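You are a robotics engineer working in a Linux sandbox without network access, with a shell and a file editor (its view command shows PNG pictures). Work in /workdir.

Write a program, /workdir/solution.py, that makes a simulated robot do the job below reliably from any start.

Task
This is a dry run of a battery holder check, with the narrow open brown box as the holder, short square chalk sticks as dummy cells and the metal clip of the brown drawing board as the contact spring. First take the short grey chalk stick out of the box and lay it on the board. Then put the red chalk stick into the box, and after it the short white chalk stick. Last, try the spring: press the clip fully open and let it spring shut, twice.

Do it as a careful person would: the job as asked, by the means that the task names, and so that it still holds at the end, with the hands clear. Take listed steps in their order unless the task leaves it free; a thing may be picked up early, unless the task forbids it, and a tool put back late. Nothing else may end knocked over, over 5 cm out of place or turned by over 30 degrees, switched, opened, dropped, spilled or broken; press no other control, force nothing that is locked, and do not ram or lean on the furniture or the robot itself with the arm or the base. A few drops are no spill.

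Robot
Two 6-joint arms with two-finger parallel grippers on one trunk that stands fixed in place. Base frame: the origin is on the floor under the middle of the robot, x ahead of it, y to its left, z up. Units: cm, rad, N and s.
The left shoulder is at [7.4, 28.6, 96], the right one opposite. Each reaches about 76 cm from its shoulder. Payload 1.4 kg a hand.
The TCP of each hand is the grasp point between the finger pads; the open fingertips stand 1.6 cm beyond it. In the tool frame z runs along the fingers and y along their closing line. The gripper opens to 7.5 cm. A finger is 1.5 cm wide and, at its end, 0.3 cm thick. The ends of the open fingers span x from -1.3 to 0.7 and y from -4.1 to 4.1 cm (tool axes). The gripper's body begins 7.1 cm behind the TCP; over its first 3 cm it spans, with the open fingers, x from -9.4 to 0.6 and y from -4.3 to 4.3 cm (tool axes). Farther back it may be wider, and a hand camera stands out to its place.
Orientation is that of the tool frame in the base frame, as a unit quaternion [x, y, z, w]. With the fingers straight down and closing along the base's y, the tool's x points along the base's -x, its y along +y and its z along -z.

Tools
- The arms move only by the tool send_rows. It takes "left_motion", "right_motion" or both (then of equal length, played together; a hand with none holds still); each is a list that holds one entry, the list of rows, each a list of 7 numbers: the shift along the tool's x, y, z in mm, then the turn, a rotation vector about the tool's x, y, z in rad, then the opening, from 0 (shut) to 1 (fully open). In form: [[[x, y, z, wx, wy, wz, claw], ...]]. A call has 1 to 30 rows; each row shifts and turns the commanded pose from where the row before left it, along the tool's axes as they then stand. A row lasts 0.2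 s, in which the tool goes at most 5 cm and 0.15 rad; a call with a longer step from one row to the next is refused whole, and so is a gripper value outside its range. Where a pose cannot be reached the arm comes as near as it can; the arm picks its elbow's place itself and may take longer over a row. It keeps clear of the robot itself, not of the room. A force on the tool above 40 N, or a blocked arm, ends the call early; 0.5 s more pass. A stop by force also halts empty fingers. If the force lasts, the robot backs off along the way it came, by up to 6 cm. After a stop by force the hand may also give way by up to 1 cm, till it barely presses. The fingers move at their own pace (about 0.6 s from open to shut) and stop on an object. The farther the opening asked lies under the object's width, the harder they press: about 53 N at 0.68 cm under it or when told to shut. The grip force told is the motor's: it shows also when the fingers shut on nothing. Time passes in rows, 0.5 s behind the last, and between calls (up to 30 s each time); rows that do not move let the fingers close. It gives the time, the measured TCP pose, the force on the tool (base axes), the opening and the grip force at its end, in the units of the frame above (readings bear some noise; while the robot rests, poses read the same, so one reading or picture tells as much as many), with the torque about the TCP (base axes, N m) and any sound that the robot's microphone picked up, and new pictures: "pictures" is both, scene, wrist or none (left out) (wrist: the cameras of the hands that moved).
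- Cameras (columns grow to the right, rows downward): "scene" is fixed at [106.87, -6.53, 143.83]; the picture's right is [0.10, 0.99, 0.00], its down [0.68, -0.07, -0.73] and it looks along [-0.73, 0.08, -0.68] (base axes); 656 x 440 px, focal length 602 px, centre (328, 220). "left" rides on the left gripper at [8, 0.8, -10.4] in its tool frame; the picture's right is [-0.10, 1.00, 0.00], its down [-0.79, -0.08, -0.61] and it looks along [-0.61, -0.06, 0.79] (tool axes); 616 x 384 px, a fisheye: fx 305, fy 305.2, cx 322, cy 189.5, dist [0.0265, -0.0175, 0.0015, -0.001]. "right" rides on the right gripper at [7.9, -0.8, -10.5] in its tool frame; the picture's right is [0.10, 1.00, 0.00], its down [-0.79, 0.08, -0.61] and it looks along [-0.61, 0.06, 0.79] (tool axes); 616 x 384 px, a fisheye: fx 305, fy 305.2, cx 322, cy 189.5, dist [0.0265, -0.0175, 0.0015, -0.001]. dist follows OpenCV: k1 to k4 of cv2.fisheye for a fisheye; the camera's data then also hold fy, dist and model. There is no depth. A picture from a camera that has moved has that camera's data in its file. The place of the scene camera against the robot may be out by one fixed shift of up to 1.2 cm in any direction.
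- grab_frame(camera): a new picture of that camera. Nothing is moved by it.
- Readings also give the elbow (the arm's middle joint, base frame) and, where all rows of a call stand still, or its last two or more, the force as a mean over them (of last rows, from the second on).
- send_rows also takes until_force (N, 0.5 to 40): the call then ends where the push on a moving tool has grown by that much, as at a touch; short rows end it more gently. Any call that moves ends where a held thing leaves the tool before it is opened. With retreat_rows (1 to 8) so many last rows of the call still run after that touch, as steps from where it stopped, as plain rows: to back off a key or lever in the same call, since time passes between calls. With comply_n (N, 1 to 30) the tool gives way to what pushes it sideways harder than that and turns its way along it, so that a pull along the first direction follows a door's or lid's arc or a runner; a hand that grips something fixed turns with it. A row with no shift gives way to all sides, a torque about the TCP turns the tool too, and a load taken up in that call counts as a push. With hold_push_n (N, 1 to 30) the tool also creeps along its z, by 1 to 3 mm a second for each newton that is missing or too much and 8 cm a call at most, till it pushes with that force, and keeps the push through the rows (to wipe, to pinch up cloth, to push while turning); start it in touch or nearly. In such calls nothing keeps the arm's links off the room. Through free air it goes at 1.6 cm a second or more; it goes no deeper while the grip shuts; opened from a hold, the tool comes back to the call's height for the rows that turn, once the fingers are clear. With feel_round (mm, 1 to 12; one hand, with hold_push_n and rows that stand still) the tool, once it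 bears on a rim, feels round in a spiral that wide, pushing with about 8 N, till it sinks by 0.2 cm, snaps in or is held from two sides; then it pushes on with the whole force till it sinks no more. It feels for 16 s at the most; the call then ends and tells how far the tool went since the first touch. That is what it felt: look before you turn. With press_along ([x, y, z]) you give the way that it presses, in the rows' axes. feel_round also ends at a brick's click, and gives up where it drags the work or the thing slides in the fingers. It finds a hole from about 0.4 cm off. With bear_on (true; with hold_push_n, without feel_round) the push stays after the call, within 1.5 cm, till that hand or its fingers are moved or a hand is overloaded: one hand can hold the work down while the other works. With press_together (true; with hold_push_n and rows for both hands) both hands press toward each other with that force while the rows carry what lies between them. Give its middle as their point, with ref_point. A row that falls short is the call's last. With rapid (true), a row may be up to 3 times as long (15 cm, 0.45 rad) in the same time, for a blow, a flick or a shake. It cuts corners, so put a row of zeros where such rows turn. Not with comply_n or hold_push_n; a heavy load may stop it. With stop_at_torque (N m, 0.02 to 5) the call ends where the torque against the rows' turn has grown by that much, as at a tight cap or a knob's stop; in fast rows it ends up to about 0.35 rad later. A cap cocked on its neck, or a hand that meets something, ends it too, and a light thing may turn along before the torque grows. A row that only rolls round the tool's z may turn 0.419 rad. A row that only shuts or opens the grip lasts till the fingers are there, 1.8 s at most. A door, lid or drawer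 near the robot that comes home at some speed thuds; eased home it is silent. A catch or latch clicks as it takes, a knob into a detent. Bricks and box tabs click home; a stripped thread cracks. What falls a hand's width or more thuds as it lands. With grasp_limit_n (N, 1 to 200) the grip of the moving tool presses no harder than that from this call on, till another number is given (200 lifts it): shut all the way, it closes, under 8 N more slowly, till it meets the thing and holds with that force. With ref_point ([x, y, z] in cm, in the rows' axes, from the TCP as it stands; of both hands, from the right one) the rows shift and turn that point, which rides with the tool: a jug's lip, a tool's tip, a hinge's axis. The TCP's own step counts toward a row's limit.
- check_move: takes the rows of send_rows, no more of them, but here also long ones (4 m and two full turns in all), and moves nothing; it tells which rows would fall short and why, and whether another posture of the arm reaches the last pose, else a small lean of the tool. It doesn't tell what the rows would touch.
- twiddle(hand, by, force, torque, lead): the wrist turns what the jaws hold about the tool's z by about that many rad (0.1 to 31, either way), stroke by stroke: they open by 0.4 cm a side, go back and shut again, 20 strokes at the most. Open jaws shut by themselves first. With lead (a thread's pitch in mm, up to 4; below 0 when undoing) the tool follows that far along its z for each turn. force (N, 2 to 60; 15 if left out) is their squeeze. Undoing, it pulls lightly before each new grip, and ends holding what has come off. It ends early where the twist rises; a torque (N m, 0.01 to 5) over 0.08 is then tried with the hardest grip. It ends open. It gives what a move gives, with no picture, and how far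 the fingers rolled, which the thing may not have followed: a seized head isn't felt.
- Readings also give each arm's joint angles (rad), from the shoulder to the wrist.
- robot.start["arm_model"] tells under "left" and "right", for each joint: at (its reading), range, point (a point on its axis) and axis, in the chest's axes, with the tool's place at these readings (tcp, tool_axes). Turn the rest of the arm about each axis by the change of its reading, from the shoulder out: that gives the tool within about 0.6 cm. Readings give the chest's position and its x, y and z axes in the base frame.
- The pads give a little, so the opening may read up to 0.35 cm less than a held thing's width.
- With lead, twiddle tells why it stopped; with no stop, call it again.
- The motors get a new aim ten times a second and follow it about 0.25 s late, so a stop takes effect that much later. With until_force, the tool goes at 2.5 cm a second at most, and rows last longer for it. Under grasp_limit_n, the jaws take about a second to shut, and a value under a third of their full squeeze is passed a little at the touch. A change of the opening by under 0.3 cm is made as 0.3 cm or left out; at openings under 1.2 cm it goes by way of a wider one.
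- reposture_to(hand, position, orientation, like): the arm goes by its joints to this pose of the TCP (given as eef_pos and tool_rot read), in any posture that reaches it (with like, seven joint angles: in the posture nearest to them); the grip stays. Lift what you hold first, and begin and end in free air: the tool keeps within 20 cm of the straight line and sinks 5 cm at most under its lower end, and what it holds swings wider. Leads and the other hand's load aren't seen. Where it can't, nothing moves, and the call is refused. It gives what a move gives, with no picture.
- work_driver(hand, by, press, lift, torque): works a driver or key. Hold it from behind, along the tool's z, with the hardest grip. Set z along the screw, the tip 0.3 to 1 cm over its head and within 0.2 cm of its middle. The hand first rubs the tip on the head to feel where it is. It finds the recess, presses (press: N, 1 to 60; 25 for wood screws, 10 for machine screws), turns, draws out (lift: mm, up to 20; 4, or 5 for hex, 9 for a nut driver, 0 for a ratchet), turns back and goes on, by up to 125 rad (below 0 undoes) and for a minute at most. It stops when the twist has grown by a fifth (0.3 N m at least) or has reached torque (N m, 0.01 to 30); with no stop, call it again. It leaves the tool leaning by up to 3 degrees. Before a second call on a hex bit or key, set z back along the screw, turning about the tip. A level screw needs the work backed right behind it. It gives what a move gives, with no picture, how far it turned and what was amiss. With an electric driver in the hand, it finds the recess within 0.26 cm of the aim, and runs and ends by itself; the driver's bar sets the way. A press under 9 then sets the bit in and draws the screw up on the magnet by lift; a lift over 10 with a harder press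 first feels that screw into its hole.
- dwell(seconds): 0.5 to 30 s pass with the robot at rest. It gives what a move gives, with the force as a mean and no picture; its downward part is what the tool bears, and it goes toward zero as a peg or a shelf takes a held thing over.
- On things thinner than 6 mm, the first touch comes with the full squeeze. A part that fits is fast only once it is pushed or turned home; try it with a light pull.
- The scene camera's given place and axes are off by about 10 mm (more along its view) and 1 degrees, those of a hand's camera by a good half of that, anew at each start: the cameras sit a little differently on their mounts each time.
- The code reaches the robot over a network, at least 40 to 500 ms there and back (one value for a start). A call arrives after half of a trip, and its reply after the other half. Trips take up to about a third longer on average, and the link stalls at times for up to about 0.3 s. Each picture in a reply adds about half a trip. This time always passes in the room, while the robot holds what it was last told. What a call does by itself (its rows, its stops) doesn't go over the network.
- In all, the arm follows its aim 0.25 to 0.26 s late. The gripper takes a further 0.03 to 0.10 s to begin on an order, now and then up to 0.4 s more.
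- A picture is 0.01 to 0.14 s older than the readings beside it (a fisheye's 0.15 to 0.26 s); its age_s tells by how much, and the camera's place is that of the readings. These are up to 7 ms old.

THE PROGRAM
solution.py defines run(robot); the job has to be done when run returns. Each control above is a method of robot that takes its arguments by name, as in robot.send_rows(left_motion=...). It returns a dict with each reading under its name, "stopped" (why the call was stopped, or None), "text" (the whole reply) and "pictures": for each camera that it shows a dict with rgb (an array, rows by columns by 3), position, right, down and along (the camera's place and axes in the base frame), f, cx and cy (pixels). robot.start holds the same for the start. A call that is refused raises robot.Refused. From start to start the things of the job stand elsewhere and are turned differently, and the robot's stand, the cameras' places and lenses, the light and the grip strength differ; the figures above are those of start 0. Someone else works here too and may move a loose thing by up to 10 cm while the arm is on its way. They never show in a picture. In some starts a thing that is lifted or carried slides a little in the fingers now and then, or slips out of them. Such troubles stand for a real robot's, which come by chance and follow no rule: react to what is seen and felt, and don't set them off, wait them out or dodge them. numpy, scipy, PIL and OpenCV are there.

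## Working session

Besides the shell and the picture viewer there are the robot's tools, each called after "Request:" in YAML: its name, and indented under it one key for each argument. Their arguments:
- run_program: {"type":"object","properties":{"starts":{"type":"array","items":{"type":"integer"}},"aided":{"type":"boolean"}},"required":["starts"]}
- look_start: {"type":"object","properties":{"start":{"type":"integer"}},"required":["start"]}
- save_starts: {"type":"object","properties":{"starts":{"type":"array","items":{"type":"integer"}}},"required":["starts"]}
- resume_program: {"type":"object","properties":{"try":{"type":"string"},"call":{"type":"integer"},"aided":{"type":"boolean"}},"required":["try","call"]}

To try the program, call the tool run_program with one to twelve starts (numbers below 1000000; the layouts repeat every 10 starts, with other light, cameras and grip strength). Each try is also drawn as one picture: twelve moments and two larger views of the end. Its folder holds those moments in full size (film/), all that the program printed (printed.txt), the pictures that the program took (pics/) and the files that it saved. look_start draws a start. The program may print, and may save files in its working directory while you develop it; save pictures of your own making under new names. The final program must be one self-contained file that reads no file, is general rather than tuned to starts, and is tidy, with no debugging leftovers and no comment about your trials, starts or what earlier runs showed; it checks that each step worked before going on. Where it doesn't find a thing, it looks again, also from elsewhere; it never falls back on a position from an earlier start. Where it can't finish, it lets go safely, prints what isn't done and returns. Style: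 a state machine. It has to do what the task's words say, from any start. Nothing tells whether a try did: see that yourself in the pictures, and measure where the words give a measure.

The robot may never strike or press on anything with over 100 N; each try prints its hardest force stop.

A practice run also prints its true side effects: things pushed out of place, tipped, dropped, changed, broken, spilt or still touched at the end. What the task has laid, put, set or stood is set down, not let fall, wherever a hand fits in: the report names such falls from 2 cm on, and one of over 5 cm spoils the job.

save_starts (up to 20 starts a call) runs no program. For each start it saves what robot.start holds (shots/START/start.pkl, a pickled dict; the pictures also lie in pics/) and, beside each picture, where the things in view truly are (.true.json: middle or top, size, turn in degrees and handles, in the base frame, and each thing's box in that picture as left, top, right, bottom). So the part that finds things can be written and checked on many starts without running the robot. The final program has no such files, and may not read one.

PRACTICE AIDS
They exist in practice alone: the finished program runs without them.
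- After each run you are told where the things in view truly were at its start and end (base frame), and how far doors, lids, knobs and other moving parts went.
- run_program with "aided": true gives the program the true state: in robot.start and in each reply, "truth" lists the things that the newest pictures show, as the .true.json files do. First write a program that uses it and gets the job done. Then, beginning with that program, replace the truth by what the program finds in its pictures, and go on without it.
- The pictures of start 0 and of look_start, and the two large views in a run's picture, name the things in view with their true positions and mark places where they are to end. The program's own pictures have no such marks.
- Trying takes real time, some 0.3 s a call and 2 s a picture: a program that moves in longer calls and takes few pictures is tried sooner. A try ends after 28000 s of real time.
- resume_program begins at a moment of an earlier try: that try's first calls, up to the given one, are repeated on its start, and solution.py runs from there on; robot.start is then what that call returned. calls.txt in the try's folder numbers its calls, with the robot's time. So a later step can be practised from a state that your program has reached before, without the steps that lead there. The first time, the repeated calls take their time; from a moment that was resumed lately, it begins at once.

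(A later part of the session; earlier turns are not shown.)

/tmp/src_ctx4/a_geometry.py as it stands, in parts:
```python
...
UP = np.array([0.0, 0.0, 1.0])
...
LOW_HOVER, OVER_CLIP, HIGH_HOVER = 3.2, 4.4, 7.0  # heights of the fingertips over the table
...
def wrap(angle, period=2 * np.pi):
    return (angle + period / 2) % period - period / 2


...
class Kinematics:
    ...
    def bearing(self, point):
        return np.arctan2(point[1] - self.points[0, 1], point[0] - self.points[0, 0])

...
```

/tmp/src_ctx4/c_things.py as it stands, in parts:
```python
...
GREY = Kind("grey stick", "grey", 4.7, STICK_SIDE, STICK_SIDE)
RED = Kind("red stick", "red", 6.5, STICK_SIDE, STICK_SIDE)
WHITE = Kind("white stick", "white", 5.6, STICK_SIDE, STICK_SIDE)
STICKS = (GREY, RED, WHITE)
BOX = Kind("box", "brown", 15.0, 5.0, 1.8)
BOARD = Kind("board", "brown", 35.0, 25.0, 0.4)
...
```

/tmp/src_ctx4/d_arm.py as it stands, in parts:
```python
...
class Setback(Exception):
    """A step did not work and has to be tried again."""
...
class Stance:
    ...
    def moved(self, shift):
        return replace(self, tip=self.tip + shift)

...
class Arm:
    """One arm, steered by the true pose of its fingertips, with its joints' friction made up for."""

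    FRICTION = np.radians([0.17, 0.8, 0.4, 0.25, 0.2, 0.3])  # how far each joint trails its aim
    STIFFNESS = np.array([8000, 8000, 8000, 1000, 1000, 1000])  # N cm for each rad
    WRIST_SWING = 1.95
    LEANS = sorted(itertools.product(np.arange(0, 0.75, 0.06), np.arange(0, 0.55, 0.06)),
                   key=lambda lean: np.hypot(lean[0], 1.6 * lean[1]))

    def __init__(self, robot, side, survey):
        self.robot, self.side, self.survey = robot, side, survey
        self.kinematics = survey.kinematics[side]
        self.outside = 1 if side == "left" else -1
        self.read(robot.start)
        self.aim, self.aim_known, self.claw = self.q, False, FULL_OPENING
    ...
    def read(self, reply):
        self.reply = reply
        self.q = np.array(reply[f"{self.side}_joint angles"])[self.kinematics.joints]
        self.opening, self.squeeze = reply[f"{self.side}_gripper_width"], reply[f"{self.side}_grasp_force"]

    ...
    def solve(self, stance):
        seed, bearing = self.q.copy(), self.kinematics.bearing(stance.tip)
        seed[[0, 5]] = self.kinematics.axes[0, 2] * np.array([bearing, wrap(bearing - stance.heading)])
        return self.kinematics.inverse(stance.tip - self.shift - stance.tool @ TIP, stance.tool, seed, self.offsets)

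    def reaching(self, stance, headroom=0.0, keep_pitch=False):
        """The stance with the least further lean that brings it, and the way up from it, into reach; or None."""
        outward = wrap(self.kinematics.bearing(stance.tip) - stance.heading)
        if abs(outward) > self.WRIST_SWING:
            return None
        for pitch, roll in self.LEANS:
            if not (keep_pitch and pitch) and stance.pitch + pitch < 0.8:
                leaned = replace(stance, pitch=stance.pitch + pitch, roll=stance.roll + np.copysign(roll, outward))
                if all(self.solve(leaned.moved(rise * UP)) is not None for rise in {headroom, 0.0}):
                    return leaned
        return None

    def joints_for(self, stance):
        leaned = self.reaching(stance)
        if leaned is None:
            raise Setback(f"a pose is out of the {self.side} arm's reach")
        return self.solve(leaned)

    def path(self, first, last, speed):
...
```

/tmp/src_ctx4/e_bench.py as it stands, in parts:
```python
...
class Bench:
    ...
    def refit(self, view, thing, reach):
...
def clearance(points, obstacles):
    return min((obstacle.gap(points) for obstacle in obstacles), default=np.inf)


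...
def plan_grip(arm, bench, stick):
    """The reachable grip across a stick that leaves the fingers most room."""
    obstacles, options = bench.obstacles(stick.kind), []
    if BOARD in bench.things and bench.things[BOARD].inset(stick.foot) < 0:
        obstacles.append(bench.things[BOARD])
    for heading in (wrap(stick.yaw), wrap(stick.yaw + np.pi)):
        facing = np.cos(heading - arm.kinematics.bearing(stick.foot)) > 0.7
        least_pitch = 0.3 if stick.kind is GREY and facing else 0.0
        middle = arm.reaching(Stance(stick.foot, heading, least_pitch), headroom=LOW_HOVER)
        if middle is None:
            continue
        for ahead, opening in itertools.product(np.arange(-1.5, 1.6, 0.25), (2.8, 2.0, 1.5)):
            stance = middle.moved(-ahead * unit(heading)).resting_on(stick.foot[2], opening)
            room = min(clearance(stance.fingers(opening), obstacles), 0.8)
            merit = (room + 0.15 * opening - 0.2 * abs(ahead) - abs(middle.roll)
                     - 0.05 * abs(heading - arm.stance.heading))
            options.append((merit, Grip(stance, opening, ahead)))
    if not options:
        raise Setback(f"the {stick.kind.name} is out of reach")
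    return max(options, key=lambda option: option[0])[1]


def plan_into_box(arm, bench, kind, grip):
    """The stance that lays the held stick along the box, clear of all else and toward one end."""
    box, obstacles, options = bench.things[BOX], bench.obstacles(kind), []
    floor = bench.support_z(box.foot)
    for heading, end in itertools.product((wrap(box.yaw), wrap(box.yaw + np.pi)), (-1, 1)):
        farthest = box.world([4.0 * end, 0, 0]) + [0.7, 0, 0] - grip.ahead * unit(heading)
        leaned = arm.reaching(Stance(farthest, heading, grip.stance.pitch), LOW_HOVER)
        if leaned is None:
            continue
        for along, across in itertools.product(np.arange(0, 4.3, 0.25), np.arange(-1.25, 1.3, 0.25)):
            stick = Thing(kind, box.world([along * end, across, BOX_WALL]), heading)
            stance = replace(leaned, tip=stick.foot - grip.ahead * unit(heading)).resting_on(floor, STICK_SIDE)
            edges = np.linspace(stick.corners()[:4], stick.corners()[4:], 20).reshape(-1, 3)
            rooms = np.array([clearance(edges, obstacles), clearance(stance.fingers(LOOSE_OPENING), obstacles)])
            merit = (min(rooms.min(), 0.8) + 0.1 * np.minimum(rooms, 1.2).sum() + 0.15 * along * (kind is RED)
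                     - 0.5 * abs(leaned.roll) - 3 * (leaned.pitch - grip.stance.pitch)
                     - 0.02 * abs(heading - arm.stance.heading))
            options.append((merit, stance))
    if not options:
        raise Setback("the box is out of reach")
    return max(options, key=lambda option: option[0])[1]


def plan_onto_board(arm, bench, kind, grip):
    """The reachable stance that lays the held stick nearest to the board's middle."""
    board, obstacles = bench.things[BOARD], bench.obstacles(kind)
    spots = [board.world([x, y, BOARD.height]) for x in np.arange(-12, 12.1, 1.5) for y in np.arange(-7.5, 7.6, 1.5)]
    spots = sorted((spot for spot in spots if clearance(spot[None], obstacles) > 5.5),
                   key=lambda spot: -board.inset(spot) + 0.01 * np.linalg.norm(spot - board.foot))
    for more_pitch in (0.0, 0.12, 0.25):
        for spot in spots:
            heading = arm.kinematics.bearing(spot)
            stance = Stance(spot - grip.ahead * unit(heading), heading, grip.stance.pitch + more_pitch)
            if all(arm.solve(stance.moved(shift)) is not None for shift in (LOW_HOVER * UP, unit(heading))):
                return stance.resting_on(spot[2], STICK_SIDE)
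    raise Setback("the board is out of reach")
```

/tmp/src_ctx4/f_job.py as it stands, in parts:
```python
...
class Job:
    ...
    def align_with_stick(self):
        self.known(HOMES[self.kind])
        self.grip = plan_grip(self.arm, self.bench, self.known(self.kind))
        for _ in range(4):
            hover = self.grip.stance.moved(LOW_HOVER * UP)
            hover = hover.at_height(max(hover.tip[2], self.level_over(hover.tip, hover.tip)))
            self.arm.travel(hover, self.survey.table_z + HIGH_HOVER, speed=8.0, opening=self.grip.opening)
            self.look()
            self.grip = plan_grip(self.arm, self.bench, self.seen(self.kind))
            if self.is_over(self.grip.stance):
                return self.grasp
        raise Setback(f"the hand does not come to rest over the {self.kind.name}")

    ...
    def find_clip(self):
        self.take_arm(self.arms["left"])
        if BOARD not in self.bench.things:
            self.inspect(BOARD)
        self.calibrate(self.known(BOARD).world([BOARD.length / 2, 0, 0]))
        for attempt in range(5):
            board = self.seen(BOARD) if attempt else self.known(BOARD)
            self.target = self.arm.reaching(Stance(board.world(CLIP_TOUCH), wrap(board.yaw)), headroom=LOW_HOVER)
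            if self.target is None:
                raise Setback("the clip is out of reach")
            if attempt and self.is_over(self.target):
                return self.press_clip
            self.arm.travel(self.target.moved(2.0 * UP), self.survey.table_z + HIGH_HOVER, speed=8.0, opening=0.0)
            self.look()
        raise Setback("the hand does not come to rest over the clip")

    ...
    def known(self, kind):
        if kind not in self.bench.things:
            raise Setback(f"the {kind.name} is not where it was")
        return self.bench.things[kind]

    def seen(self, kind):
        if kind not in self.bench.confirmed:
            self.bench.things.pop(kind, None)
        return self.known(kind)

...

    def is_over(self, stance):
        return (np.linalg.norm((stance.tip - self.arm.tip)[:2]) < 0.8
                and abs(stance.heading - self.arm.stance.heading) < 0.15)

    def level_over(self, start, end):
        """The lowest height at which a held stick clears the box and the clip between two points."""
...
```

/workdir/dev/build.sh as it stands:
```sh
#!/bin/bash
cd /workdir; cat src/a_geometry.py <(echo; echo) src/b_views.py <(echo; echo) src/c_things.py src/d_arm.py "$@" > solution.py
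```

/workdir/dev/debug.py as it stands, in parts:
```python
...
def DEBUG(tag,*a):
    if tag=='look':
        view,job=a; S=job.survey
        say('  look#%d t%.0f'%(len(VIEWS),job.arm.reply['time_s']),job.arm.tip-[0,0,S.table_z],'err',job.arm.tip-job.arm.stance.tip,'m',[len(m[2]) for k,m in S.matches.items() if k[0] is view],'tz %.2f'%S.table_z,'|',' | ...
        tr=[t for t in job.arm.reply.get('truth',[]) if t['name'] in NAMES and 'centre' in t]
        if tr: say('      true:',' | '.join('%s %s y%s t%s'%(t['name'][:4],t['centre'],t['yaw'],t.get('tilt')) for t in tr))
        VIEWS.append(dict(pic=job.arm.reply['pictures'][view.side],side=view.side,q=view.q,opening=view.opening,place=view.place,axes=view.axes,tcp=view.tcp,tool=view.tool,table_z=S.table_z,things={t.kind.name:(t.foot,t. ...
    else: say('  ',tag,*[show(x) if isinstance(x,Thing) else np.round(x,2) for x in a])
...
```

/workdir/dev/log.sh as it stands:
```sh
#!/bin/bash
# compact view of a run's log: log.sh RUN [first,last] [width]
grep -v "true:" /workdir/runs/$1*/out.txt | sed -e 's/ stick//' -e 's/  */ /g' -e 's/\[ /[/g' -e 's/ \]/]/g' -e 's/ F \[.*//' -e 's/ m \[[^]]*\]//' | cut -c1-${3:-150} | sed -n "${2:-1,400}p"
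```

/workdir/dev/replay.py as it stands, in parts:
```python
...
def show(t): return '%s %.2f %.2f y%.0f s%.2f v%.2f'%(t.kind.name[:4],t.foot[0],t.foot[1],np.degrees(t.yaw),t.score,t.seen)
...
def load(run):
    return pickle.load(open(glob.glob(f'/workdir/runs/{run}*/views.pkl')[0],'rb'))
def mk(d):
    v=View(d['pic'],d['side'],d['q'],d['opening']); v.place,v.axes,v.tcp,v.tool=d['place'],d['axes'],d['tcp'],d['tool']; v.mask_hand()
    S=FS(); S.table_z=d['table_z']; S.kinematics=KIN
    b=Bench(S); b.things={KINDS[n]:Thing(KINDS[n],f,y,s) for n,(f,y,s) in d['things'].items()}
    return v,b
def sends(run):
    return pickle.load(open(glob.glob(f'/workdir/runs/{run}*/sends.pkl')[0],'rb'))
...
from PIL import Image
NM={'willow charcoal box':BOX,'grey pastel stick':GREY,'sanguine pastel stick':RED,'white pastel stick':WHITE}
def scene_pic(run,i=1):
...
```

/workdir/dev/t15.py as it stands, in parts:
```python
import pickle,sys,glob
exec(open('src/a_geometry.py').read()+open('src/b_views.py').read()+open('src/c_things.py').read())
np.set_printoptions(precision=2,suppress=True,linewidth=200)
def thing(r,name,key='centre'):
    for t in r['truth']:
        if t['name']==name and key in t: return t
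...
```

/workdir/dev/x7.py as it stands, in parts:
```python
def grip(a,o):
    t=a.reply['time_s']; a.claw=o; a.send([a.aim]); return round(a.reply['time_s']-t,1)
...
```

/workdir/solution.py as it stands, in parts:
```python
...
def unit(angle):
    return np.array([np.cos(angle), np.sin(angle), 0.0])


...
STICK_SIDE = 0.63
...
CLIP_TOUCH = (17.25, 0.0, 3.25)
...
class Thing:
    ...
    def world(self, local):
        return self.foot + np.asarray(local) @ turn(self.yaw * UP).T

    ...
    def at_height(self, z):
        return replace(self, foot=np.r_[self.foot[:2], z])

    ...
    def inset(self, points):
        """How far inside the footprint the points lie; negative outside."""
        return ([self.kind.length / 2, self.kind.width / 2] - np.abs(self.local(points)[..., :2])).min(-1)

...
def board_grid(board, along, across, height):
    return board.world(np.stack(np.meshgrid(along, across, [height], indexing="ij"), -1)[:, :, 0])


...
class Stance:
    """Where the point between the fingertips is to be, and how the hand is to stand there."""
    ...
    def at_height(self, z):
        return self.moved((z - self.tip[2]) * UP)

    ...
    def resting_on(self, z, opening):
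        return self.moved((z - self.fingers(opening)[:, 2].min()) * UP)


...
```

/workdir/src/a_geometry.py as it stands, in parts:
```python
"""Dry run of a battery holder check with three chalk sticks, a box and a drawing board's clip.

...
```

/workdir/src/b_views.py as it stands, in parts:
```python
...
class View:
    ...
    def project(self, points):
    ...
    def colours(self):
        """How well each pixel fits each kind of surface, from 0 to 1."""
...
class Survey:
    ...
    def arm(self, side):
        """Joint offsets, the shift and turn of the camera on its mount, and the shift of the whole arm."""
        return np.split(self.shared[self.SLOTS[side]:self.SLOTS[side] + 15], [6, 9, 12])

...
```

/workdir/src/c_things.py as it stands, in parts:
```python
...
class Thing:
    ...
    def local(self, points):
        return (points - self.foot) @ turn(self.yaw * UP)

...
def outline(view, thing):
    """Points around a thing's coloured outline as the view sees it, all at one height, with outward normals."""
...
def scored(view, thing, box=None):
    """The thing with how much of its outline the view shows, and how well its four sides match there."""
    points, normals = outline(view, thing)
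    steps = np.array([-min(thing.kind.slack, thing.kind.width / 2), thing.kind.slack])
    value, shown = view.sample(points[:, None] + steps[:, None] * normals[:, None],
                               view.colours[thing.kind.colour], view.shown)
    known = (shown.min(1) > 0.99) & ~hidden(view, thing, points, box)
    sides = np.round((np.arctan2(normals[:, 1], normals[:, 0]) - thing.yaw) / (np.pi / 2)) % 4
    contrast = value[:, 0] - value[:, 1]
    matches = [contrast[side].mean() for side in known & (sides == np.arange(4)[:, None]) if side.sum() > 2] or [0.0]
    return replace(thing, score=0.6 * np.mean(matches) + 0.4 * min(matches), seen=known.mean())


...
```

View /workdir/tmp/a.png

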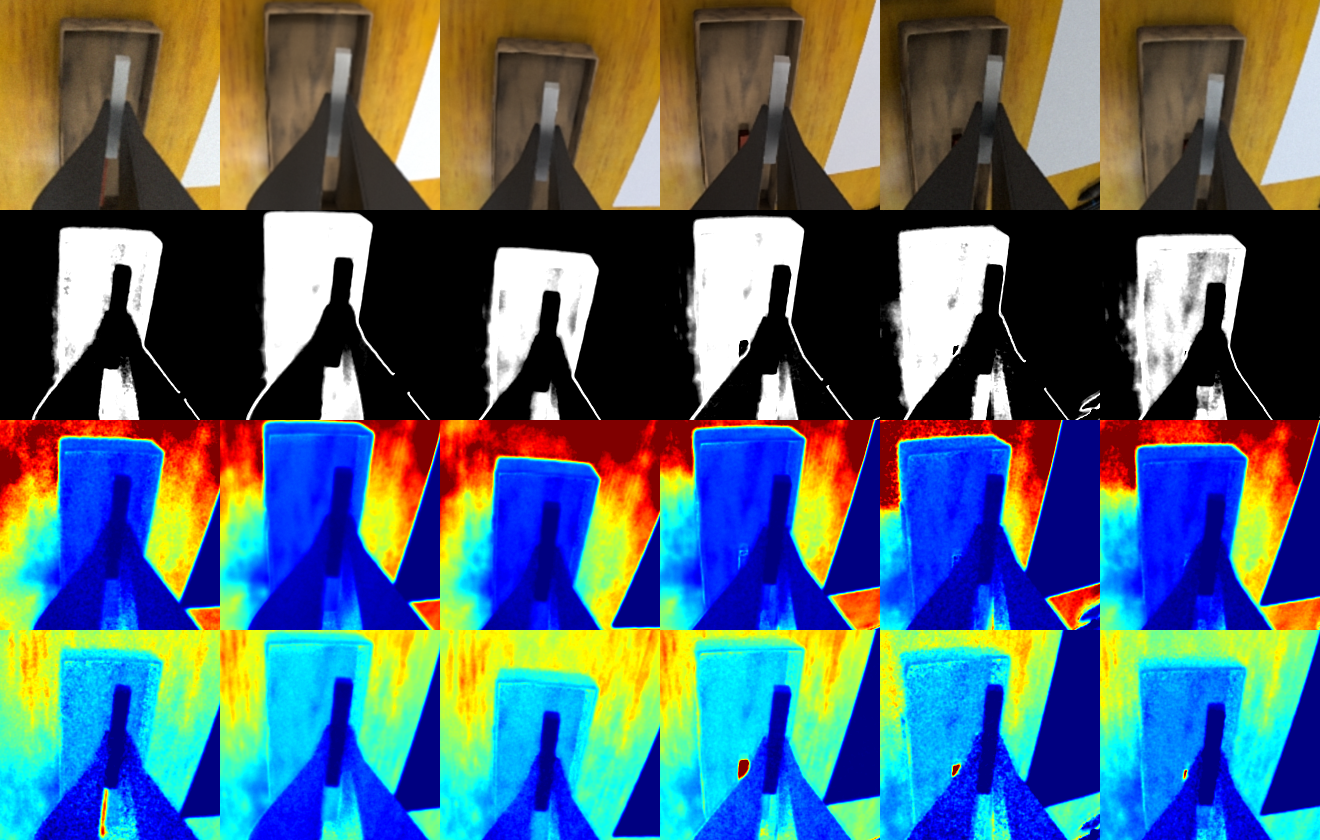

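```bash
cd /workdir; cat > dev/v6.py <<'EOF'
exec(open('/workdir/dev/replay.py').read())
# v6.py kind run:i ...
kind={'box':BOX,'board':BOARD,'grey':GREY,'red':RED,'white':WHITE}[sys.argv[1]]
cols=[]
for a in sys.argv[2:]:
    run,i=a.split(':'); i=int(i); V=load(run); v,b=mk(V[i]); _,b0=mk(V[i-1])
    old=b0.things.get(kind) or b.things[kind]; new=b.refit(v,old,1.2); print(a,show(scored(v,old,b.things.get(BOX) if kind in STICKS else None)),'->',show(new))
    im=v.rgb.copy()
    for t,c in ((old,(0,255,0)),(new,(255,0,255))):
        for x,y in v.project(outline(v,t)[0]): cv2.circle(im,(int(x),int(y)),0,c,-1)
    c=np.uint8(np.dstack([v.colours[kind.colour]*255*(0.3+0.7*v.shown)]*3))
    x=int(np.clip(v.project(new.foot)[0]-160,0,616-320)); s=np.s_[:300,x:x+320]
    cols.append(np.vstack([im[s],c[s]]))
cv2.imwrite('tmp/a.png',np.hstack(cols)[...,::-1])
EOF
python dev/v6.py box 035_start6:19 034_start4:17 034_start2:18 035_start7:25
```

```text
035_start6:19 box 53.03 -13.46 y91 s0.49 v0.64 -> box 53.04 -13.43 y91 s0.50 v0.63
034_start4:17 box 53.03 -13.58 y90 s0.87 v0.43 -> box 53.44 -13.54 y89 s0.59 v0.41
034_start2:18 box 57.45 -8.21 y90 s0.68 v0.61 -> box 57.43 -8.21 y90 s0.68 v0.61
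035_start7:25 box 58.58 -14.37 y90 s0.81 v0.46 -> box 58.40 -14.39 y88 s0.67 v0.47
```

View /workdir/tmp/a.png

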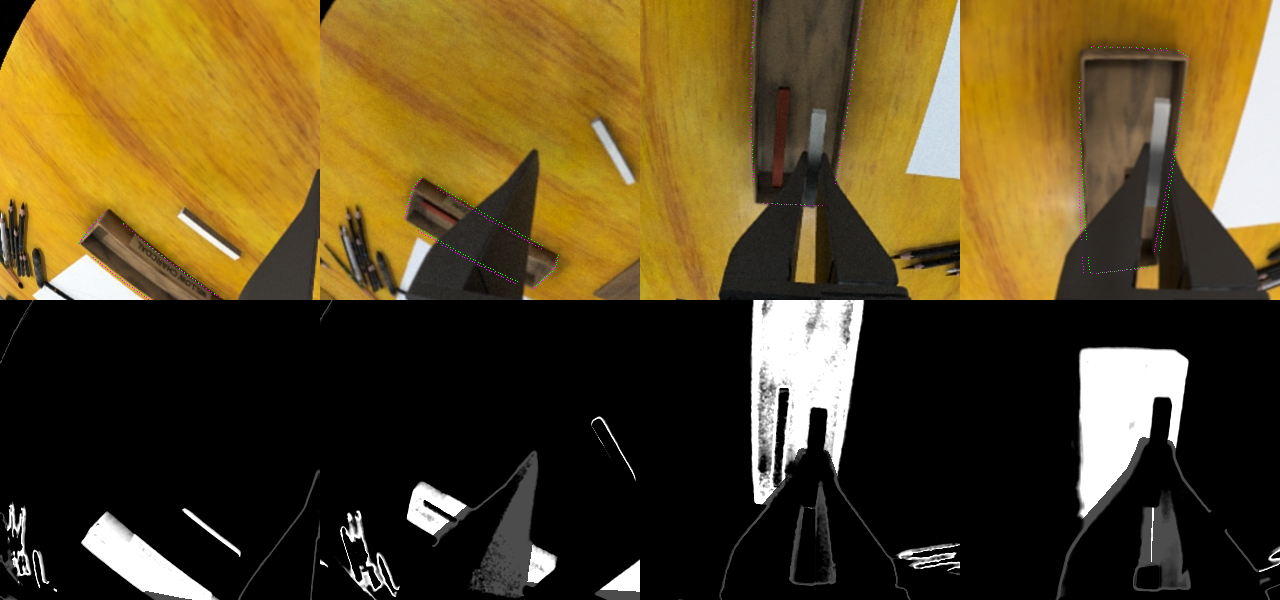

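```bash
cd /workdir; python - <<'EOF'
p='src/c_things.py'; s=open(p).read()
s=s.replace('''    steps = np.array([-min(thing.kind.slack, thing.kind.width / 2), thing.kind.slack])
''','''    steps = np.maximum(thing.kind.slack * np.array([-2, -1, 1]), -thing.kind.width / 2)
''')
s=s.replace("contrast = value[:, 0] - value[:, 1]","contrast = value[:, :2].max(1) - value[:, 2]")
open(p,'w').write(s)

p='src/d_arm.py'; s=open(p).read()
s=s.replace('''    def reaching(self, stance, headroom=0.0, keep_pitch=False):
        """The stance with the least further lean that brings it, and the way up from it, into reach; or None."""
        outward = wrap(self.kinematics.bearing(stance.tip) - stance.heading)
        if abs(outward) > self.WRIST_SWING:
            return None
        for pitch, roll in self.LEANS:
            if not (keep_pitch and pitch) and stance.pitch + pitch < 0.8:
                leaned = replace(stance, pitch=stance.pitch + pitch, roll=stance.roll + np.copysign(roll, outward))
                if all(self.solve(leaned.moved(rise * UP)) is not None for rise in {headroom, 0.0}):
                    return leaned
        return None

    def joints_for(self, stance):
        leaned = self.reaching(stance)
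        if leaned is None:
            raise Setback(f"a pose is out of the {self.side} arm's reach")
        return self.solve(leaned)
''','''    def swing(self, stance):
        """How far the hand is turned against the arm."""
        return wrap(self.kinematics.bearing(stance.tip) - stance.heading)

    def leanings(self, stance):
        """The stance with ever more lean away from the shoulder."""
        for pitch, roll in self.LEANS:
            if stance.pitch + pitch < self.MAX_PITCH:
                yield replace(stance, pitch=stance.pitch + pitch,
                              roll=stance.roll + np.copysign(roll, self.swing(stance)))

    def reaching(self, stance):
        """The stance with the least lean that brings it, and the way up from it, well into reach; or None."""
        if abs(self.swing(stance)) > self.MAX_SWING:
            return None
        return next((leaned for leaned in self.leanings(stance)
                     if all(self.solve(leaned.moved(rise * UP)) is not None for rise in (LOW_HOVER, 0.0))), None)

    def joints_for(self, stance):
        for q in map(self.solve, self.leanings(stance)):
            if q is not None:
                return q
        raise Setback(f"a pose is out of the {self.side} arm's reach")

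    def is_over(self, stance):
        return np.linalg.norm((stance.tip - self.tip)[:2]) < 0.8 and abs(stance.heading - self.stance.heading) < 0.15
''')
s=s.replace("    WRIST_SWING = 1.95\n","    MAX_SWING, MAX_PITCH = 1.9, 0.8\n")
open(p,'w').write(s)

p='src/e_bench.py'; s=open(p).read()
s=s.replace(", headroom=LOW_HOVER)",")").replace("grip.stance.pitch), LOW_HOVER)","grip.stance.pitch))")
s=s.replace('''                     - 0.02 * abs(heading - arm.stance.heading))
            options.append((merit, stance))''','''                     - 0.02 * abs(heading - arm.stance.heading) - 0.2 * min(abs(box.local(arm.tip - stance.tip + box.foot)[0]), 1.0))
            options.append((merit, stance))''')
open(p,'w').write(s)
p='src/f_job.py'; s=open(p).read()
s=s.replace(", headroom=LOW_HOVER)",")").replace("self.is_over(","self.arm.is_over(")
s=s.replace('''    def is_over(self, stance):
        return (np.linalg.norm((stance.tip - self.arm.tip)[:2]) < 0.8
                and abs(stance.heading - self.arm.stance.heading) < 0.15)

''','')
open(p,'w').write(s)
EOF
grep -n "keep_pitch\|headroom\|WRIST_SWING" src/*.py; python -c "
import pickle;s=pickle.load(open('/workdir/shots/0/start.pkl','rb'));print(s['arm_model']['right']['range'])"
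```

```text
[[-2.58309, 3.01942], [-1.53589, 2.05949], [0.0, 0.0], [0.03491, 3.05433], [-1.53589, 1.53589], [0.03491, 3.10669], [-2.05949, 2.05949]]
```

```bash
cd /workdir; python - <<'EOF'
p='src/e_bench.py'; s=open(p).read()
s=s.replace(" - 0.2 * min(abs(box.local(arm.tip - stance.tip + box.foot)[0]), 1.0))"," + 0.25 * arm.is_over(stance))")
open(p,'w').write(s)
p='src/d_arm.py'; s=open(p).read()
s=s.replace("MAX_SWING, MAX_PITCH = 1.9, 0.8","MAX_SWING, MAX_PITCH = 1.8, 0.8")
open(p,'w').write(s)
import json,glob
for n in range(10):
    f=glob.glob(f'shots/{n}/pics/*scene*.true.json')[0]; d=json.load(open(f))
    d=d if isinstance(d,list) else d.get('things',d)
    print(n,' | '.join('%s %s y%s'%(t['name'][:9],t.get('centre',t.get('top'))[:2],t.get('yaw')) for t in d if any(k in t['name'] for k in ('grey pastel','sanguine p','white pastel','drawing board','willow charcoal box','clip'))))
EOF
```

```text
0 grey past [63.0, -19.0] y0.0 | drawing b [49.8, 16.4] y-176.0 | sanguine  [43.8, -15.2] y-47.0 | white pas [52.5, -20.3] y3.0 | drawing b [50.9, 1.0] yNone | drawing b [49.9, 15.2] y-176.0 | willow ch [63.0, -19.0] y-90.0
1 grey past [58.0, -14.0] y0.0 | drawing b [44.5, 14.1] y-178.0 | sanguine  [40.9, -14.7] y22.0 | white pas [51.6, -15.3] y142.0 | drawing b [45.1, -1.3] yNone | drawing b [44.5, 12.9] y-178.0 | willow ch [58.0, -14.0] y-90.0
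2 grey past [58.0, -9.0] y0.0 | drawing b [48.0, 21.2] y-180.0 | sanguine  [47.9, -2.2] y161.0 | white pas [50.6, -7.9] y-41.0 | drawing b [48.0, 5.8] yNone | drawing b [48.0, 20.0] y-180.0 | willow ch [58.0, -9.0] y-90.0
3 grey past [63.0, -14.0] y0.0 | drawing b [52.4, 11.7] y-3.0 | sanguine  [54.0, -11.9] y-170.0 | white pas [47.8, -10.0] y104.0 | drawing b [53.0, 27.1] yNone | drawing b [52.4, 12.9] y-3.0
4 grey past [53.0, -14.0] y0.0 | drawing b [41.0, 16.1] y1.0 | sanguine  [32.2, -5.7] y90.0 | white pas [37.7, -9.3] y65.0 | drawing b [40.7, 31.5] yNone | drawing b [41.0, 17.3] y1.0
5 grey past [58.0, -14.0] y0.0 | drawing b [48.0, 16.2] y180.0 | sanguine  [49.8, -7.1] y-2.0 | white pas [38.7, -13.0] y147.0 | drawing b [48.0, 0.8] yNone | drawing b [48.0, 15.0] y180.0 | willow ch [58.0, -14.0] y-90.0
6 grey past [53.0, -14.0] y0.0 | drawing b [39.0, 18.2] y4.0 | sanguine  [33.3, -16.6] y52.0 | white pas [44.3, -15.2] y95.0 | drawing b [38.0, 33.6] yNone | drawing b [38.9, 19.4] y4.0 | willow ch [53.0, -14.0] y-90.0
7 grey past [58.0, -14.0] y0.0 | drawing b [48.0, 16.2] y180.0 | sanguine  [46.7, -21.0] y177.0 | white pas [38.5, -16.1] y31.0 | drawing b [48.0, 0.8] yNone | drawing b [48.0, 15.0] y180.0 | willow ch [58.0, -14.0] y-90.0
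8 grey past [58.0, -9.0] y0.0 | drawing b [44.2, 22.5] y172.0 | sanguine  [49.0, -15.0] y88.0 | white pas [34.7, -12.4] y-114.0 | drawing b [42.1, 7.2] yNone | drawing b [44.0, 21.3] y172.0 | willow ch [58.0, -9.0] y-90.0
9 grey past [58.0, -14.0] y0.0 | drawing b [45.1, 14.7] y13.0 | sanguine  [43.7, -7.6] y-172.0 | white pas [41.5, -13.1] y53.0 | drawing b [41.6, 29.8] yNone | drawing b [44.8, 15.9] y13.0
```

```bash
cd /workdir; python - <<'EOF'
p='src/e_bench.py'; s=open(p).read()
i=s.index('def plan_onto_board')
s=s[:i]+'''def plan_onto_board(arm, bench, kind, grip):
    """The reachable stance that lays the held stick on the board: right under the hand, or else near the middle."""
    board, obstacles = bench.things[BOARD], bench.obstacles(kind)
    grid = board_grid(board, np.arange(-12, 12.1, 1.5), np.arange(-7.5, 7.6, 1.5), BOARD.height).reshape(-1, 3)
    spots = [bench.things[kind].at_height(grid[0, 2]).foot]
    spots += sorted(grid, key=lambda spot: 0.01 * np.linalg.norm(spot - board.foot) - board.inset(spot))
    spots = [spot for spot in spots if board.inset(spot) > 4.5 and clearance(spot[None], obstacles) > 5.5]
    for more_pitch, spot in itertools.product((0.0, 0.12, 0.25), spots):
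        heading = arm.kinematics.bearing(spot)
        stance = Stance(spot - grip.ahead * unit(heading), heading, grip.stance.pitch + more_pitch)
        if all(arm.solve(stance.moved(shift)) is not None for shift in (LOW_HOVER * UP, unit(heading))):
            return stance.resting_on(spot[2], STICK_SIDE)
    raise Setback("the board is out of reach")


def plan_press(arm, board):
    """The stance that sets the shut fingers on the clip's tail, with the hand's camera over its jaw if it can be."""
    tail = board.world(CLIP_TOUCH)
    bearing = arm.kinematics.bearing(tail)
    stance = arm.reaching(Stance(tail, bearing + np.clip(wrap(board.yaw - bearing), -1.75, 1.75)))
    if stance is None:
        raise Setback("the clip is out of reach")
    return stance


'''
open(p,'w').write(s)
p='src/f_job.py'; s=open(p).read()
old=s[s.index("            board = self.seen(BOARD) if attempt"):s.index("            if attempt and self.arm.is_over")]
s=s.replace(old,"            self.target = plan_press(self.arm, self.seen(BOARD) if attempt else self.known(BOARD))\n")
open(p,'w').write(s)
EOF
dev/build.sh src/e_bench.py src/f_job.py dev/debug.py; python -c "import ast;ast.parse(open('/workdir/solution.py').read())"
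```

```text
(no output)
```

Request:
run_program:
  starts: [15,16,17,19]
  aided: true

```text
start 15: the program ran to its end; ended at 218 s after 133 calls; force stops 0; side effects: none; picture: runs/036_start15/film.png
truly, at the start (base frame, cm): grey pastel stick middle [58.0, -14.0, 76.5], turned 0.0 degrees; drawing board top [48.0, 16.2, 76.4], turned 180.0 degrees; sanguine pastel stick middle [49.8, -7.1, 76.3], turned -2.0 degrees; willow box top [58.0, -14.0, 76.1], turned -90.0 degrees; white pastel stick middle [38.7, -13.0, 76.3], turned 147.0 degrees; drawing board clip middle [48.0, 0.8, 77.4], turned to -0.0 degrees (shut 0.0, open 32.0); drawing board middle [48.0, 15.0, 76.9], turned 180.0 degrees; willow charcoal box middle [58.0, -14.0, 76.9], turned -90.0 degrees
truly, at the end (base frame, cm): grey pastel stick middle [44.8, 9.1, 76.7], turned 45.0 degrees; drawing board top [48.0, 16.2, 76.4], turned 180.0 degrees; sanguine pastel stick middle [57.8, -17.4, 76.5], turned 90.0 degrees; willow box top [57.8, -14.2, 76.1], turned -90.0 degrees; white pastel stick middle [58.3, -10.4, 76.5], turned -89.0 degrees; drawing board clip middle [48.0, 0.8, 77.4], turned to -0.0 degrees (shut 0.0, open 32.0); drawing board middle [48.0, 15.0, 76.9], turned 180.0 degrees
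truly, parts that move: drawing board clip turns from 0 (shut) to 32 (open) degrees: -0 at the start, -0 to 32 on the way, -0 at the end
The job is done.

start 16: the program ran to its end; ended at 227 s after 141 calls; force stops 0; side effects: none; picture: runs/036_start16/film.png
truly, at the start (base frame, cm): grey pastel stick middle [53.0, -14.0, 76.5], turned 0.0 degrees; drawing board top [39.0, 18.2, 76.4], turned 4.0 degrees; sanguine pastel stick middle [33.3, -16.6, 76.3], turned 52.0 degrees; willow box top [53.0, -14.0, 76.1], turned -90.0 degrees; white pastel stick middle [44.3, -15.2, 76.3], turned 95.0 degrees; drawing board clip middle [38.0, 33.6, 77.4], turned to -0.0 degrees (shut 0.0, open 32.0); drawing board middle [38.9, 19.4, 76.9], turned 4.0 degrees; sandpaper block middle [62.0, -52.0, 76.4], turned -70.0 degrees; willow charcoal box middle [53.0, -14.0, 76.9], turned -90.0 degrees; sponge middle [60.5, -76.0, 77.6]; vinyl eraser middle [71.0, -43.0, 76.6], turned 15.0 degrees; soft charcoal pencil middle [66.7, -27.5, 76.3], turned -170.0 degrees
truly, at the end (base frame, cm): grey pastel stick middle [37.8, 13.9, 76.7], turned 55.0 degrees; drawing board top [39.0, 18.2, 76.4], turned 4.0 degrees; sanguine pastel stick middle [52.6, -17.3, 76.5], turned 91.0 degrees; willow box top [52.7, -14.1, 76.1], turned -90.0 degrees; white pastel stick middle [52.8, -10.4, 76.5], turned 90.0 degrees; drawing board clip middle [38.0, 33.6, 77.4], turned to -0.0 degrees (shut 0.0, open 32.0); drawing board middle [38.9, 19.4, 76.9], turned 4.0 degrees; willow charcoal box middle [52.7, -14.1, 76.9], turned -90.0 degrees
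truly, parts that move: drawing board clip turns from 0 (shut) to 32 (open) degrees: -0 at the start, -0 to 32 on the way, -0 at the end
The job is done.

start 17: the program ran to its end; ended at 268 s after 148 calls; force stops 0; side effects: none; picture: runs/036_start17/film.png
truly, at the start (base frame, cm): grey pastel stick middle [58.0, -14.0, 76.5], turned 0.0 degrees; drawing board top [48.0, 16.2, 76.4], turned 180.0 degrees; sanguine pastel stick middle [46.7, -21.0, 76.3], turned 177.0 degrees; willow box top [58.0, -14.0, 76.1], turned -90.0 degrees; white pastel stick middle [38.5, -16.1, 76.3], turned 31.0 degrees; drawing board clip middle [48.0, 0.8, 77.4], turned to -0.0 degrees (shut 0.0, open 32.0); willow charcoal box middle [58.0, -14.0, 76.9], turned -90.0 degrees; drawing board middle [48.0, 15.0, 76.9], turned 180.0 degrees; soft charcoal pencil middle [71.7, -27.5, 76.3], turned -170.0 degrees; medium charcoal pencil middle [75.0, -28.6, 76.3], turned -168.0 degrees
truly, at the end (base frame, cm): grey pastel stick middle [43.8, 9.4, 76.7], turned 45.0 degrees; drawing board top [48.0, 16.2, 76.4], turned 180.0 degrees; sanguine pastel stick middle [57.7, -17.4, 76.5], turned 90.0 degrees; willow box top [57.5, -14.1, 76.1], turned -90.0 degrees; white pastel stick middle [58.3, -10.5, 76.5], turned 92.0 degrees; drawing board clip middle [48.0, 0.8, 77.4], turned to -0.0 degrees (shut 0.0, open 32.0); drawing board middle [48.0, 15.0, 76.9], turned 180.0 degrees
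truly, parts that move: drawing board clip turns from 0 (shut) to 32 (open) degrees: -0 at the start, -0 to 32 on the way, -0 at the end
Setback in press_clip: stopped in row 3 (left hand): the arm was blocked (hand on something outside); the commanded pose is now the measured one
The job is done.

start 19: the program ran to its end; ended at 219 s after 141 calls; force stops 0; side effects: none; picture: runs/036_start19/film.png
truly, at the start (base frame, cm): grey pastel stick middle [58.0, -14.0, 76.5], turned 0.0 degrees; drawing board top [45.1, 14.7, 76.4], turned 13.0 degrees; sanguine pastel stick middle [43.7, -7.6, 76.3], turned -172.0 degrees; willow box top [58.0, -14.0, 76.1], turned -90.0 degrees; white pastel stick middle [41.5, -13.1, 76.3], turned 53.0 degrees; drawing board clip middle [41.6, 29.8, 77.4], turned to -0.0 degrees (shut 0.0, open 32.0); drawing board middle [44.8, 15.9, 76.9], turned 13.0 degrees
truly, at the end (base frame, cm): grey pastel stick middle [43.2, 7.8, 76.7], turned 45.0 degrees; drawing board top [45.1, 14.7, 76.4], turned 13.0 degrees; sanguine pastel stick middle [57.9, -18.1, 76.5], turned 90.0 degrees; willow box top [57.7, -14.1, 76.1], turned -90.0 degrees; white pastel stick middle [57.8, -10.6, 76.5], turned 92.0 degrees; drawing board clip middle [41.6, 29.8, 77.4], turned to -0.0 degrees (shut 0.0, open 32.0); drawing board middle [44.8, 15.9, 76.9], turned 13.0 degrees
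truly, parts that move: drawing board clip turns from 0 (shut) to 32 (open) degrees: -0 at the start, -0 to 32 on the way, -0 at the end
The job is done.
```

```bash
cd /workdir; dev/log.sh 036_start17 1,400 140 | grep -A60 "^review" | head -70
```

```text
review white t149 tip [55.68 -12.01 6.76] w 7.49 0.0 hpr [19.84 0. 0.]
 review boar 48.2 14.6 y-90 s1.00 v0.63 box 57.8 -14.5 y91 s1.00 v1.00 grey 43.8 8.9 y45 s0.95 v1.00 red 58.0 -18.0 y89 s0.75 v1.00 whit 58.
choose_step white t154 tip [25.02 -39.82 21.33] w 7.49 0.0 hpr [0. 0. 0.]
find_clip white t154 tip [25.02 -39.82 21.33] w 7.49 0.0 hpr [0. 0. 0.]
 look#18 t160 [39.09 3.13 15.06] err [0.39 0.22 0.04] tz 75.82 | boar 47.9 14.6 y-89 s1.00 v0.41 | box 57.8 -14.5 y91 s1.00 v1.00 | grey 43.
 look#19 t165 [48.15 -0.56 11.01] err [-0.26 -0.04 0.01] tz 75.82 | boar 48.0 14.6 y-89 s1.00 v0.19 | box 57.6 -14.6 y93 s0.93 v0.32 | grey 
 look#20 t172 [47.63 -1.36 7.26] err [-0.5 -0.11 -0.69] tz 75.86 | boar 47.7 14.5 y-89 s1.00 v0.24 | box 57.9 -14.5 y90 s1.00 v0.57 | grey 4
 look#21 t179 [48.02 -1.96 3.8] err [0.17 0.76 -1.39] tz 75.92 | boar 48.1 14.6 y-90 s1.00 v0.21 | box 57.6 -14.8 y90 s0.97 v0.70 | grey 43.
press_clip white t179 tip [48.02 -1.96 3.8] w 0.0 34.8 hpr [-89.4 10.31 3.44]
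 press 8.0 [17.22 -0.28 3.03] 0.0 [1.9 -1.7 8.8]
 press 11.0 [17.22 -0.28 2.99] 0.0 [-6. 5. 10.4]
 press 14.0 [17.58 -0.28 2.44] 0.34 [-3.1 3.1 11.5]
 press 17.0 [17.84 -0.35 1.59] 1.08 [-3.9 2.9 14.3]
 press 20.0 [17.99 -0.45 1.5] 1.08 [-4.1 3. 18.6]
 press 23.0 [17.93 -0.41 1.37] 1.08 [-3.8 2.4 22.7]
release_clip white t199 tip [47.8 -3.37 1.37] w 0.0 35.2 hpr [-89.63 10.31 3.44]
 look#22 t202 [47.94 -2.53 5.54] err [-0.27 0.15 -0.18] tz 75.96 | boar 48.1 14.5 y-90 s1.00 v0.19 | box 57.6 -14.7 y91 s0.98 v0.85 | grey 4
 released 1.23
choose_step white t202 tip [47.94 -2.53 5.54] w 0.0 34.8 hpr [-89.63 10.31 3.44]
find_clip white t202 tip [47.94 -2.53 5.54] w 0.0 34.8 hpr [-89.63 10.31 3.44]
 look#23 t206 [48.37 -2.81 5.79] err [0.16 -0.09 0.56] tz 75.98 | boar 48.1 14.5 y-90 s1.00 v0.18 | box 57.5 -14.7 y91 s0.99 v0.84 | grey 43
press_clip white t206 tip [48.37 -2.81 5.79] w 0.0 34.6 hpr [-89.66 10.31 3.44]
 press 8.0 [17.26 -0.07 3.27] 0.0 [-1.3 1.3 7.5]
 press 11.0 [17.33 -0.21 3.09] 0.0 [-0.8 1. 10.2]
 press 14.0 [17.62 -0.24 2.54] 0.3 [-3.4 2.8 11.7]
 press 17.0 [17.92 -0.28 1.74] 1.2 [-1.6 1. 14.4]
 press 20.0 [18.07 -0.28 1.62] 1.2 [-0.9 0.5 19.7]
 press 23.0 [18.06 -0.4 1.47] 1.2 [-2.9 1.8 21.7]
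 press 26.0 [18.06 -0.58 1.29] 1.2 [-0.5 0.6 25.1]
 !! Setback('stopped in row 3 (left hand): the arm was blocked (hand on something outside); the commanded pose is now the measured one')
recover white t231 tip [47.98 -2.92 3.26] w 0.0 35.1 hpr [-89.67 10.31 3.44]
choose_step white t234 tip [47.78 -2.95 6.43] w 0.0 34.7 hpr [-89.67 10.31 3.44]
find_clip white t234 tip [47.78 -2.95 6.43] w 0.0 34.7 hpr [-89.67 10.31 3.44]
 look#24 t238 [48.08 -2.76 5.1] err [-0.13 -0.02 -0.13] tz 76.00 | boar 48.1 14.5 y-90 s1.00 v0.17 | box 57.5 -14.7 y91 s0.98 v0.83 | grey 4
press_clip white t238 tip [48.08 -2.76 5.1] w 0.0 35.1 hpr [-89.67 10.31 3.44]
 press 8.0 [17.42 -0.14 3.12] 0.0 [-2.1 2.2 7.9]
 press 11.0 [17.52 -0.2 3.1] 0.0 [1.9 -2.1 11.2]
 press 14.0 [17.75 -0.23 2.59] 0.29 [2.4 -1.5 11.]
 press 17.0 [18.1 -0.27 1.75] 1.15 [-0.7 -0.9 14.3]
 press 20.0 [18.16 -0.32 1.61] 1.15 [-0.5 0.5 19.9]
 press 23.0 [18.17 -0.37 1.53] 1.15 [-2.7 2.8 22.1]
release_clip white t258 tip [47.85 -3.68 1.53] w 0.0 34.7 hpr [-89.65 10.31 3.44]
 look#25 t261 [48.15 -2.55 5.36] err [-0.06 0.21 -0.36] tz 76.02 | boar 48.1 14.5 y-90 s1.00 v0.19 | box 57.5 -14.8 y90 s0.98 v0.82 | grey 4
 released 1.23
choose_step white t261 tip [48.15 -2.55 5.36] w 0.0 34.9 hpr [-89.65 10.31 3.44]
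review white t261 tip [48.15 -2.55 5.36] w 0.0 34.9 hpr [-89.65 10.31 3.44]
 review boar 48.1 14.4 y-90 s1.00 v0.63 box 57.6 -14.7 y91 s1.00 v1.00 grey 43.7 8.7 y45 s0.95 v1.00 red 57.9 -18.2 y89 s0.77 v1.00 whit 58.
choose_step white t267 tip [24.97 39.89 20.98] w 7.49 0.0 hpr [0. 0. 0.]
finish white t267 tip [24.97 39.89 20.98] w 7.49 0.0 hpr [0. 0. 0.]
```

```bash
cd /workdir; cat > dev/v7.py <<'EOF'
exec(open('/workdir/dev/replay.py').read())
import os,re
for run in sorted(os.listdir('runs')):
    if not any(run.startswith(a) for a in sys.argv[1:]): continue
    S=sends(run); out=[]; 
    A=[]
    for s in S:
        if s['state']=='press_clip' and 'wrist' not in s['text'][:0]:
            c=[t for t in s['truth'] if 'clip' in t['name']]
            if c: A.append({k:v for k,v in c[0].items() if k not in('name',)})
    L=[l.split() for l in open(f'runs/{run}/out.txt') if l.startswith('   press ')]
    ris=[float(re.findall(r'\] (\S+) \[',' '.join(l))[0]) for l in L]
    key=[k for k in (A[0] if A else {}) if k in('angle','turned_to','value','joint','position','at','state')]
    print(run,'rise',' '.join('%.2f'%r for r in ris))
    if run.endswith('17'): print(A[0])
EOF
python dev/v7.py 034 035 036
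```

```text
034_start2 rise 0.00 0.00 0.49 1.14 1.14 1.14 0.00 0.00 0.71 1.18 1.18 1.18
034_start4 rise 0.00 0.00 0.02 0.83 1.11 1.11 1.11 0.00 0.00 0.10 0.72 1.16 1.16 1.16
034_start8 rise 0.00 0.00 0.24 1.18 1.18 1.18 0.00 0.00 0.36 1.16 1.16 1.16
035_start5 rise 0.00 0.00 0.58 1.19 1.19 1.19 0.00 0.00 0.72 1.16 1.16 1.16
035_start6 rise 0.00 0.00 0.09 0.75 1.26 1.26 1.26 0.00 0.00 0.11 0.76 1.22 1.22 1.22
035_start7 rise 0.00 0.00 0.18 1.09 1.09 1.09 0.00 0.00 0.25 1.09 1.09 1.09
035_start9 rise 0.00 0.00 0.17 0.87 1.16 1.16 1.16 0.00 0.00 0.17 0.89 1.14 1.14 1.14
036_start15 rise 0.00 0.00 0.45 1.19 1.19 1.19 0.00 0.00 0.25 1.19 1.19 1.19 1.19
036_start16 rise 0.00 0.00 0.28 0.84 1.24 1.24 1.24 0.00 0.00 0.13 0.79 1.17 1.17 1.17
036_start17 rise 0.00 0.00 0.34 1.08 1.08 1.08 0.00 0.00 0.30 1.20 1.20 1.20 1.20 0.00 0.00 0.29 1.15 1.15 1.15
{'centre': [48.0, 0.8, 77.4], 'handles': [[48.0, -2.0, 78.8]], 'moves': 'turns', 'axis': [1.0, 0.0, 0.0], 'pivot': [48.0, -0.6, 77.4], 'now': -0.0, 'shut_open': [0.0, 32.0]}
036_start19 rise 0.00 0.00 0.13 0.83 1.16 1.16 1.16 0.00 0.00 0.24 0.85 1.14 1.14 1.14
```

```bash
cd /workdir; cat > dev/v7.py <<'EOF'
exec(open('/workdir/dev/replay.py').read())
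import os,re
for run in sorted(os.listdir('runs')):
    if not any(run.startswith(a) for a in sys.argv[1:]): continue
    A=[[t['now'] for t in s['truth'] if 'clip' in t['name']] for s in sends(run) if s['state'] in('press_clip','release_clip')]
    L=[l.split() for l in open(f'runs/{run}/out.txt') if l.startswith('   press ')]
    ris=[float(re.findall(r'\] (\S+) \[',' '.join(l))[0]) for l in L]
    print(run,' '.join('%.0f'%a[0] for a in A if a),'|',' '.join('%.2f'%r for r in ris))
EOF
python dev/v7.py 034 035 036
```

```text
034_start2 -0 -0 -0 -0 -0 0 -0 16 16 32 32 32 32 32 32 -0 -0 -0 -0 -0 -0 -0 2 2 21 21 32 32 32 32 32 32 -0 -0 | 0.00 0.00 0.49 1.14 1.14 1.14 0.00 0.00 0.71 1.18 1.18 1.18
034_start4 -0 -0 -0 -0 -0 0 0 4 4 23 26 32 32 32 32 32 32 -0 -0 -0 -0 -0 -0 -0 0 0 5 5 22 22 32 32 32 32 32 32 -0 -0 | 0.00 0.00 0.02 0.83 1.11 1.11 1.11 0.00 0.00 0.10 0.72 1.16 1.16 1.16
034_start8 -0 -0 -0 -0 -0 0 0 9 9 32 32 32 32 32 32 -0 -0 -0 -0 -0 -0 -0 -0 -0 8 11 31 31 32 32 32 32 -0 -0 | 0.00 0.00 0.24 1.18 1.18 1.18 0.00 0.00 0.36 1.16 1.16 1.16
035_start5 -0 -0 -0 -0 -0 1 1 18 18 32 32 32 32 32 32 -0 -0 -0 -0 -0 -0 -0 0 0 21 21 32 32 32 32 32 32 -0 -0 | 0.00 0.00 0.58 1.19 1.19 1.19 0.00 0.00 0.72 1.16 1.16 1.16
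035_start6 -0 -0 -0 -0 -0 0 0 4 4 22 22 32 32 32 32 32 32 -0 -0 -0 -0 -0 -0 -0 -0 -0 5 5 21 21 32 32 32 32 32 32 -0 -0 | 0.00 0.00 0.09 0.75 1.26 1.26 1.26 0.00 0.00 0.11 0.76 1.22 1.22 1.22
035_start7 -0 -0 -0 -0 -0 0 -0 10 10 32 32 32 32 32 32 -0 -0 -0 -0 -0 -0 -0 4 4 12 12 32 32 32 32 32 32 -0 -0 | 0.00 0.00 0.18 1.09 1.09 1.09 0.00 0.00 0.25 1.09 1.09 1.09
035_start9 -0 -0 -0 0 0 0 0 7 8 26 26 32 32 32 32 32 32 -0 -0 -0 -0 -0 -0 0 0 0 7 8 26 26 32 32 32 32 32 32 -0 -0 | 0.00 0.00 0.17 0.87 1.16 1.16 1.16 0.00 0.00 0.17 0.89 1.14 1.14 1.14
036_start15 -0 -0 -0 -0 -0 0 0 15 15 32 32 32 32 32 32 -0 -0 -0 -0 -0 -0 -0 0 0 10 10 32 32 32 32 32 32 32 32 -0 -0 | 0.00 0.00 0.45 1.19 1.19 1.19 0.00 0.00 0.25 1.19 1.19 1.19 1.19
036_start16 -0 -0 -0 -0 -0 -0 0 7 7 23 24 32 32 32 32 32 32 -0 -0 -0 -0 -0 -0 -0 -0 0 5 5 24 24 32 32 32 32 32 32 -0 -0 | 0.00 0.00 0.28 0.84 1.24 1.24 1.24 0.00 0.00 0.13 0.79 1.17 1.17 1.17
036_start17 -0 -0 -0 -0 -0 -0 0 15 15 32 32 32 32 32 32 -0 -0 -0 -0 -0 -0 -0 -0 -0 13 13 32 32 32 32 32 32 32 32 -0 -0 -0 -0 -0 -0 0 0 12 12 32 32 32 32 32 32 -0 -0 | 0.00 0.00 0.34 1.08 1.08 1.08 0.00 0.00 0.30 1.20 1.20 1.20 1.20 0.00 0.00 0.29 1.15 1.15 1.15
036_start19 -0 -0 -0 -0 -0 0 0 6 6 24 24 32 32 32 32 32 32 -0 -0 -0 -0 -0 0 -0 0 0 9 9 27 27 32 32 32 32 32 32 -0 -0 | 0.00 0.00 0.13 0.83 1.16 1.16 1.16 0.00 0.00 0.24 0.85 1.14 1.14 1.14
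```

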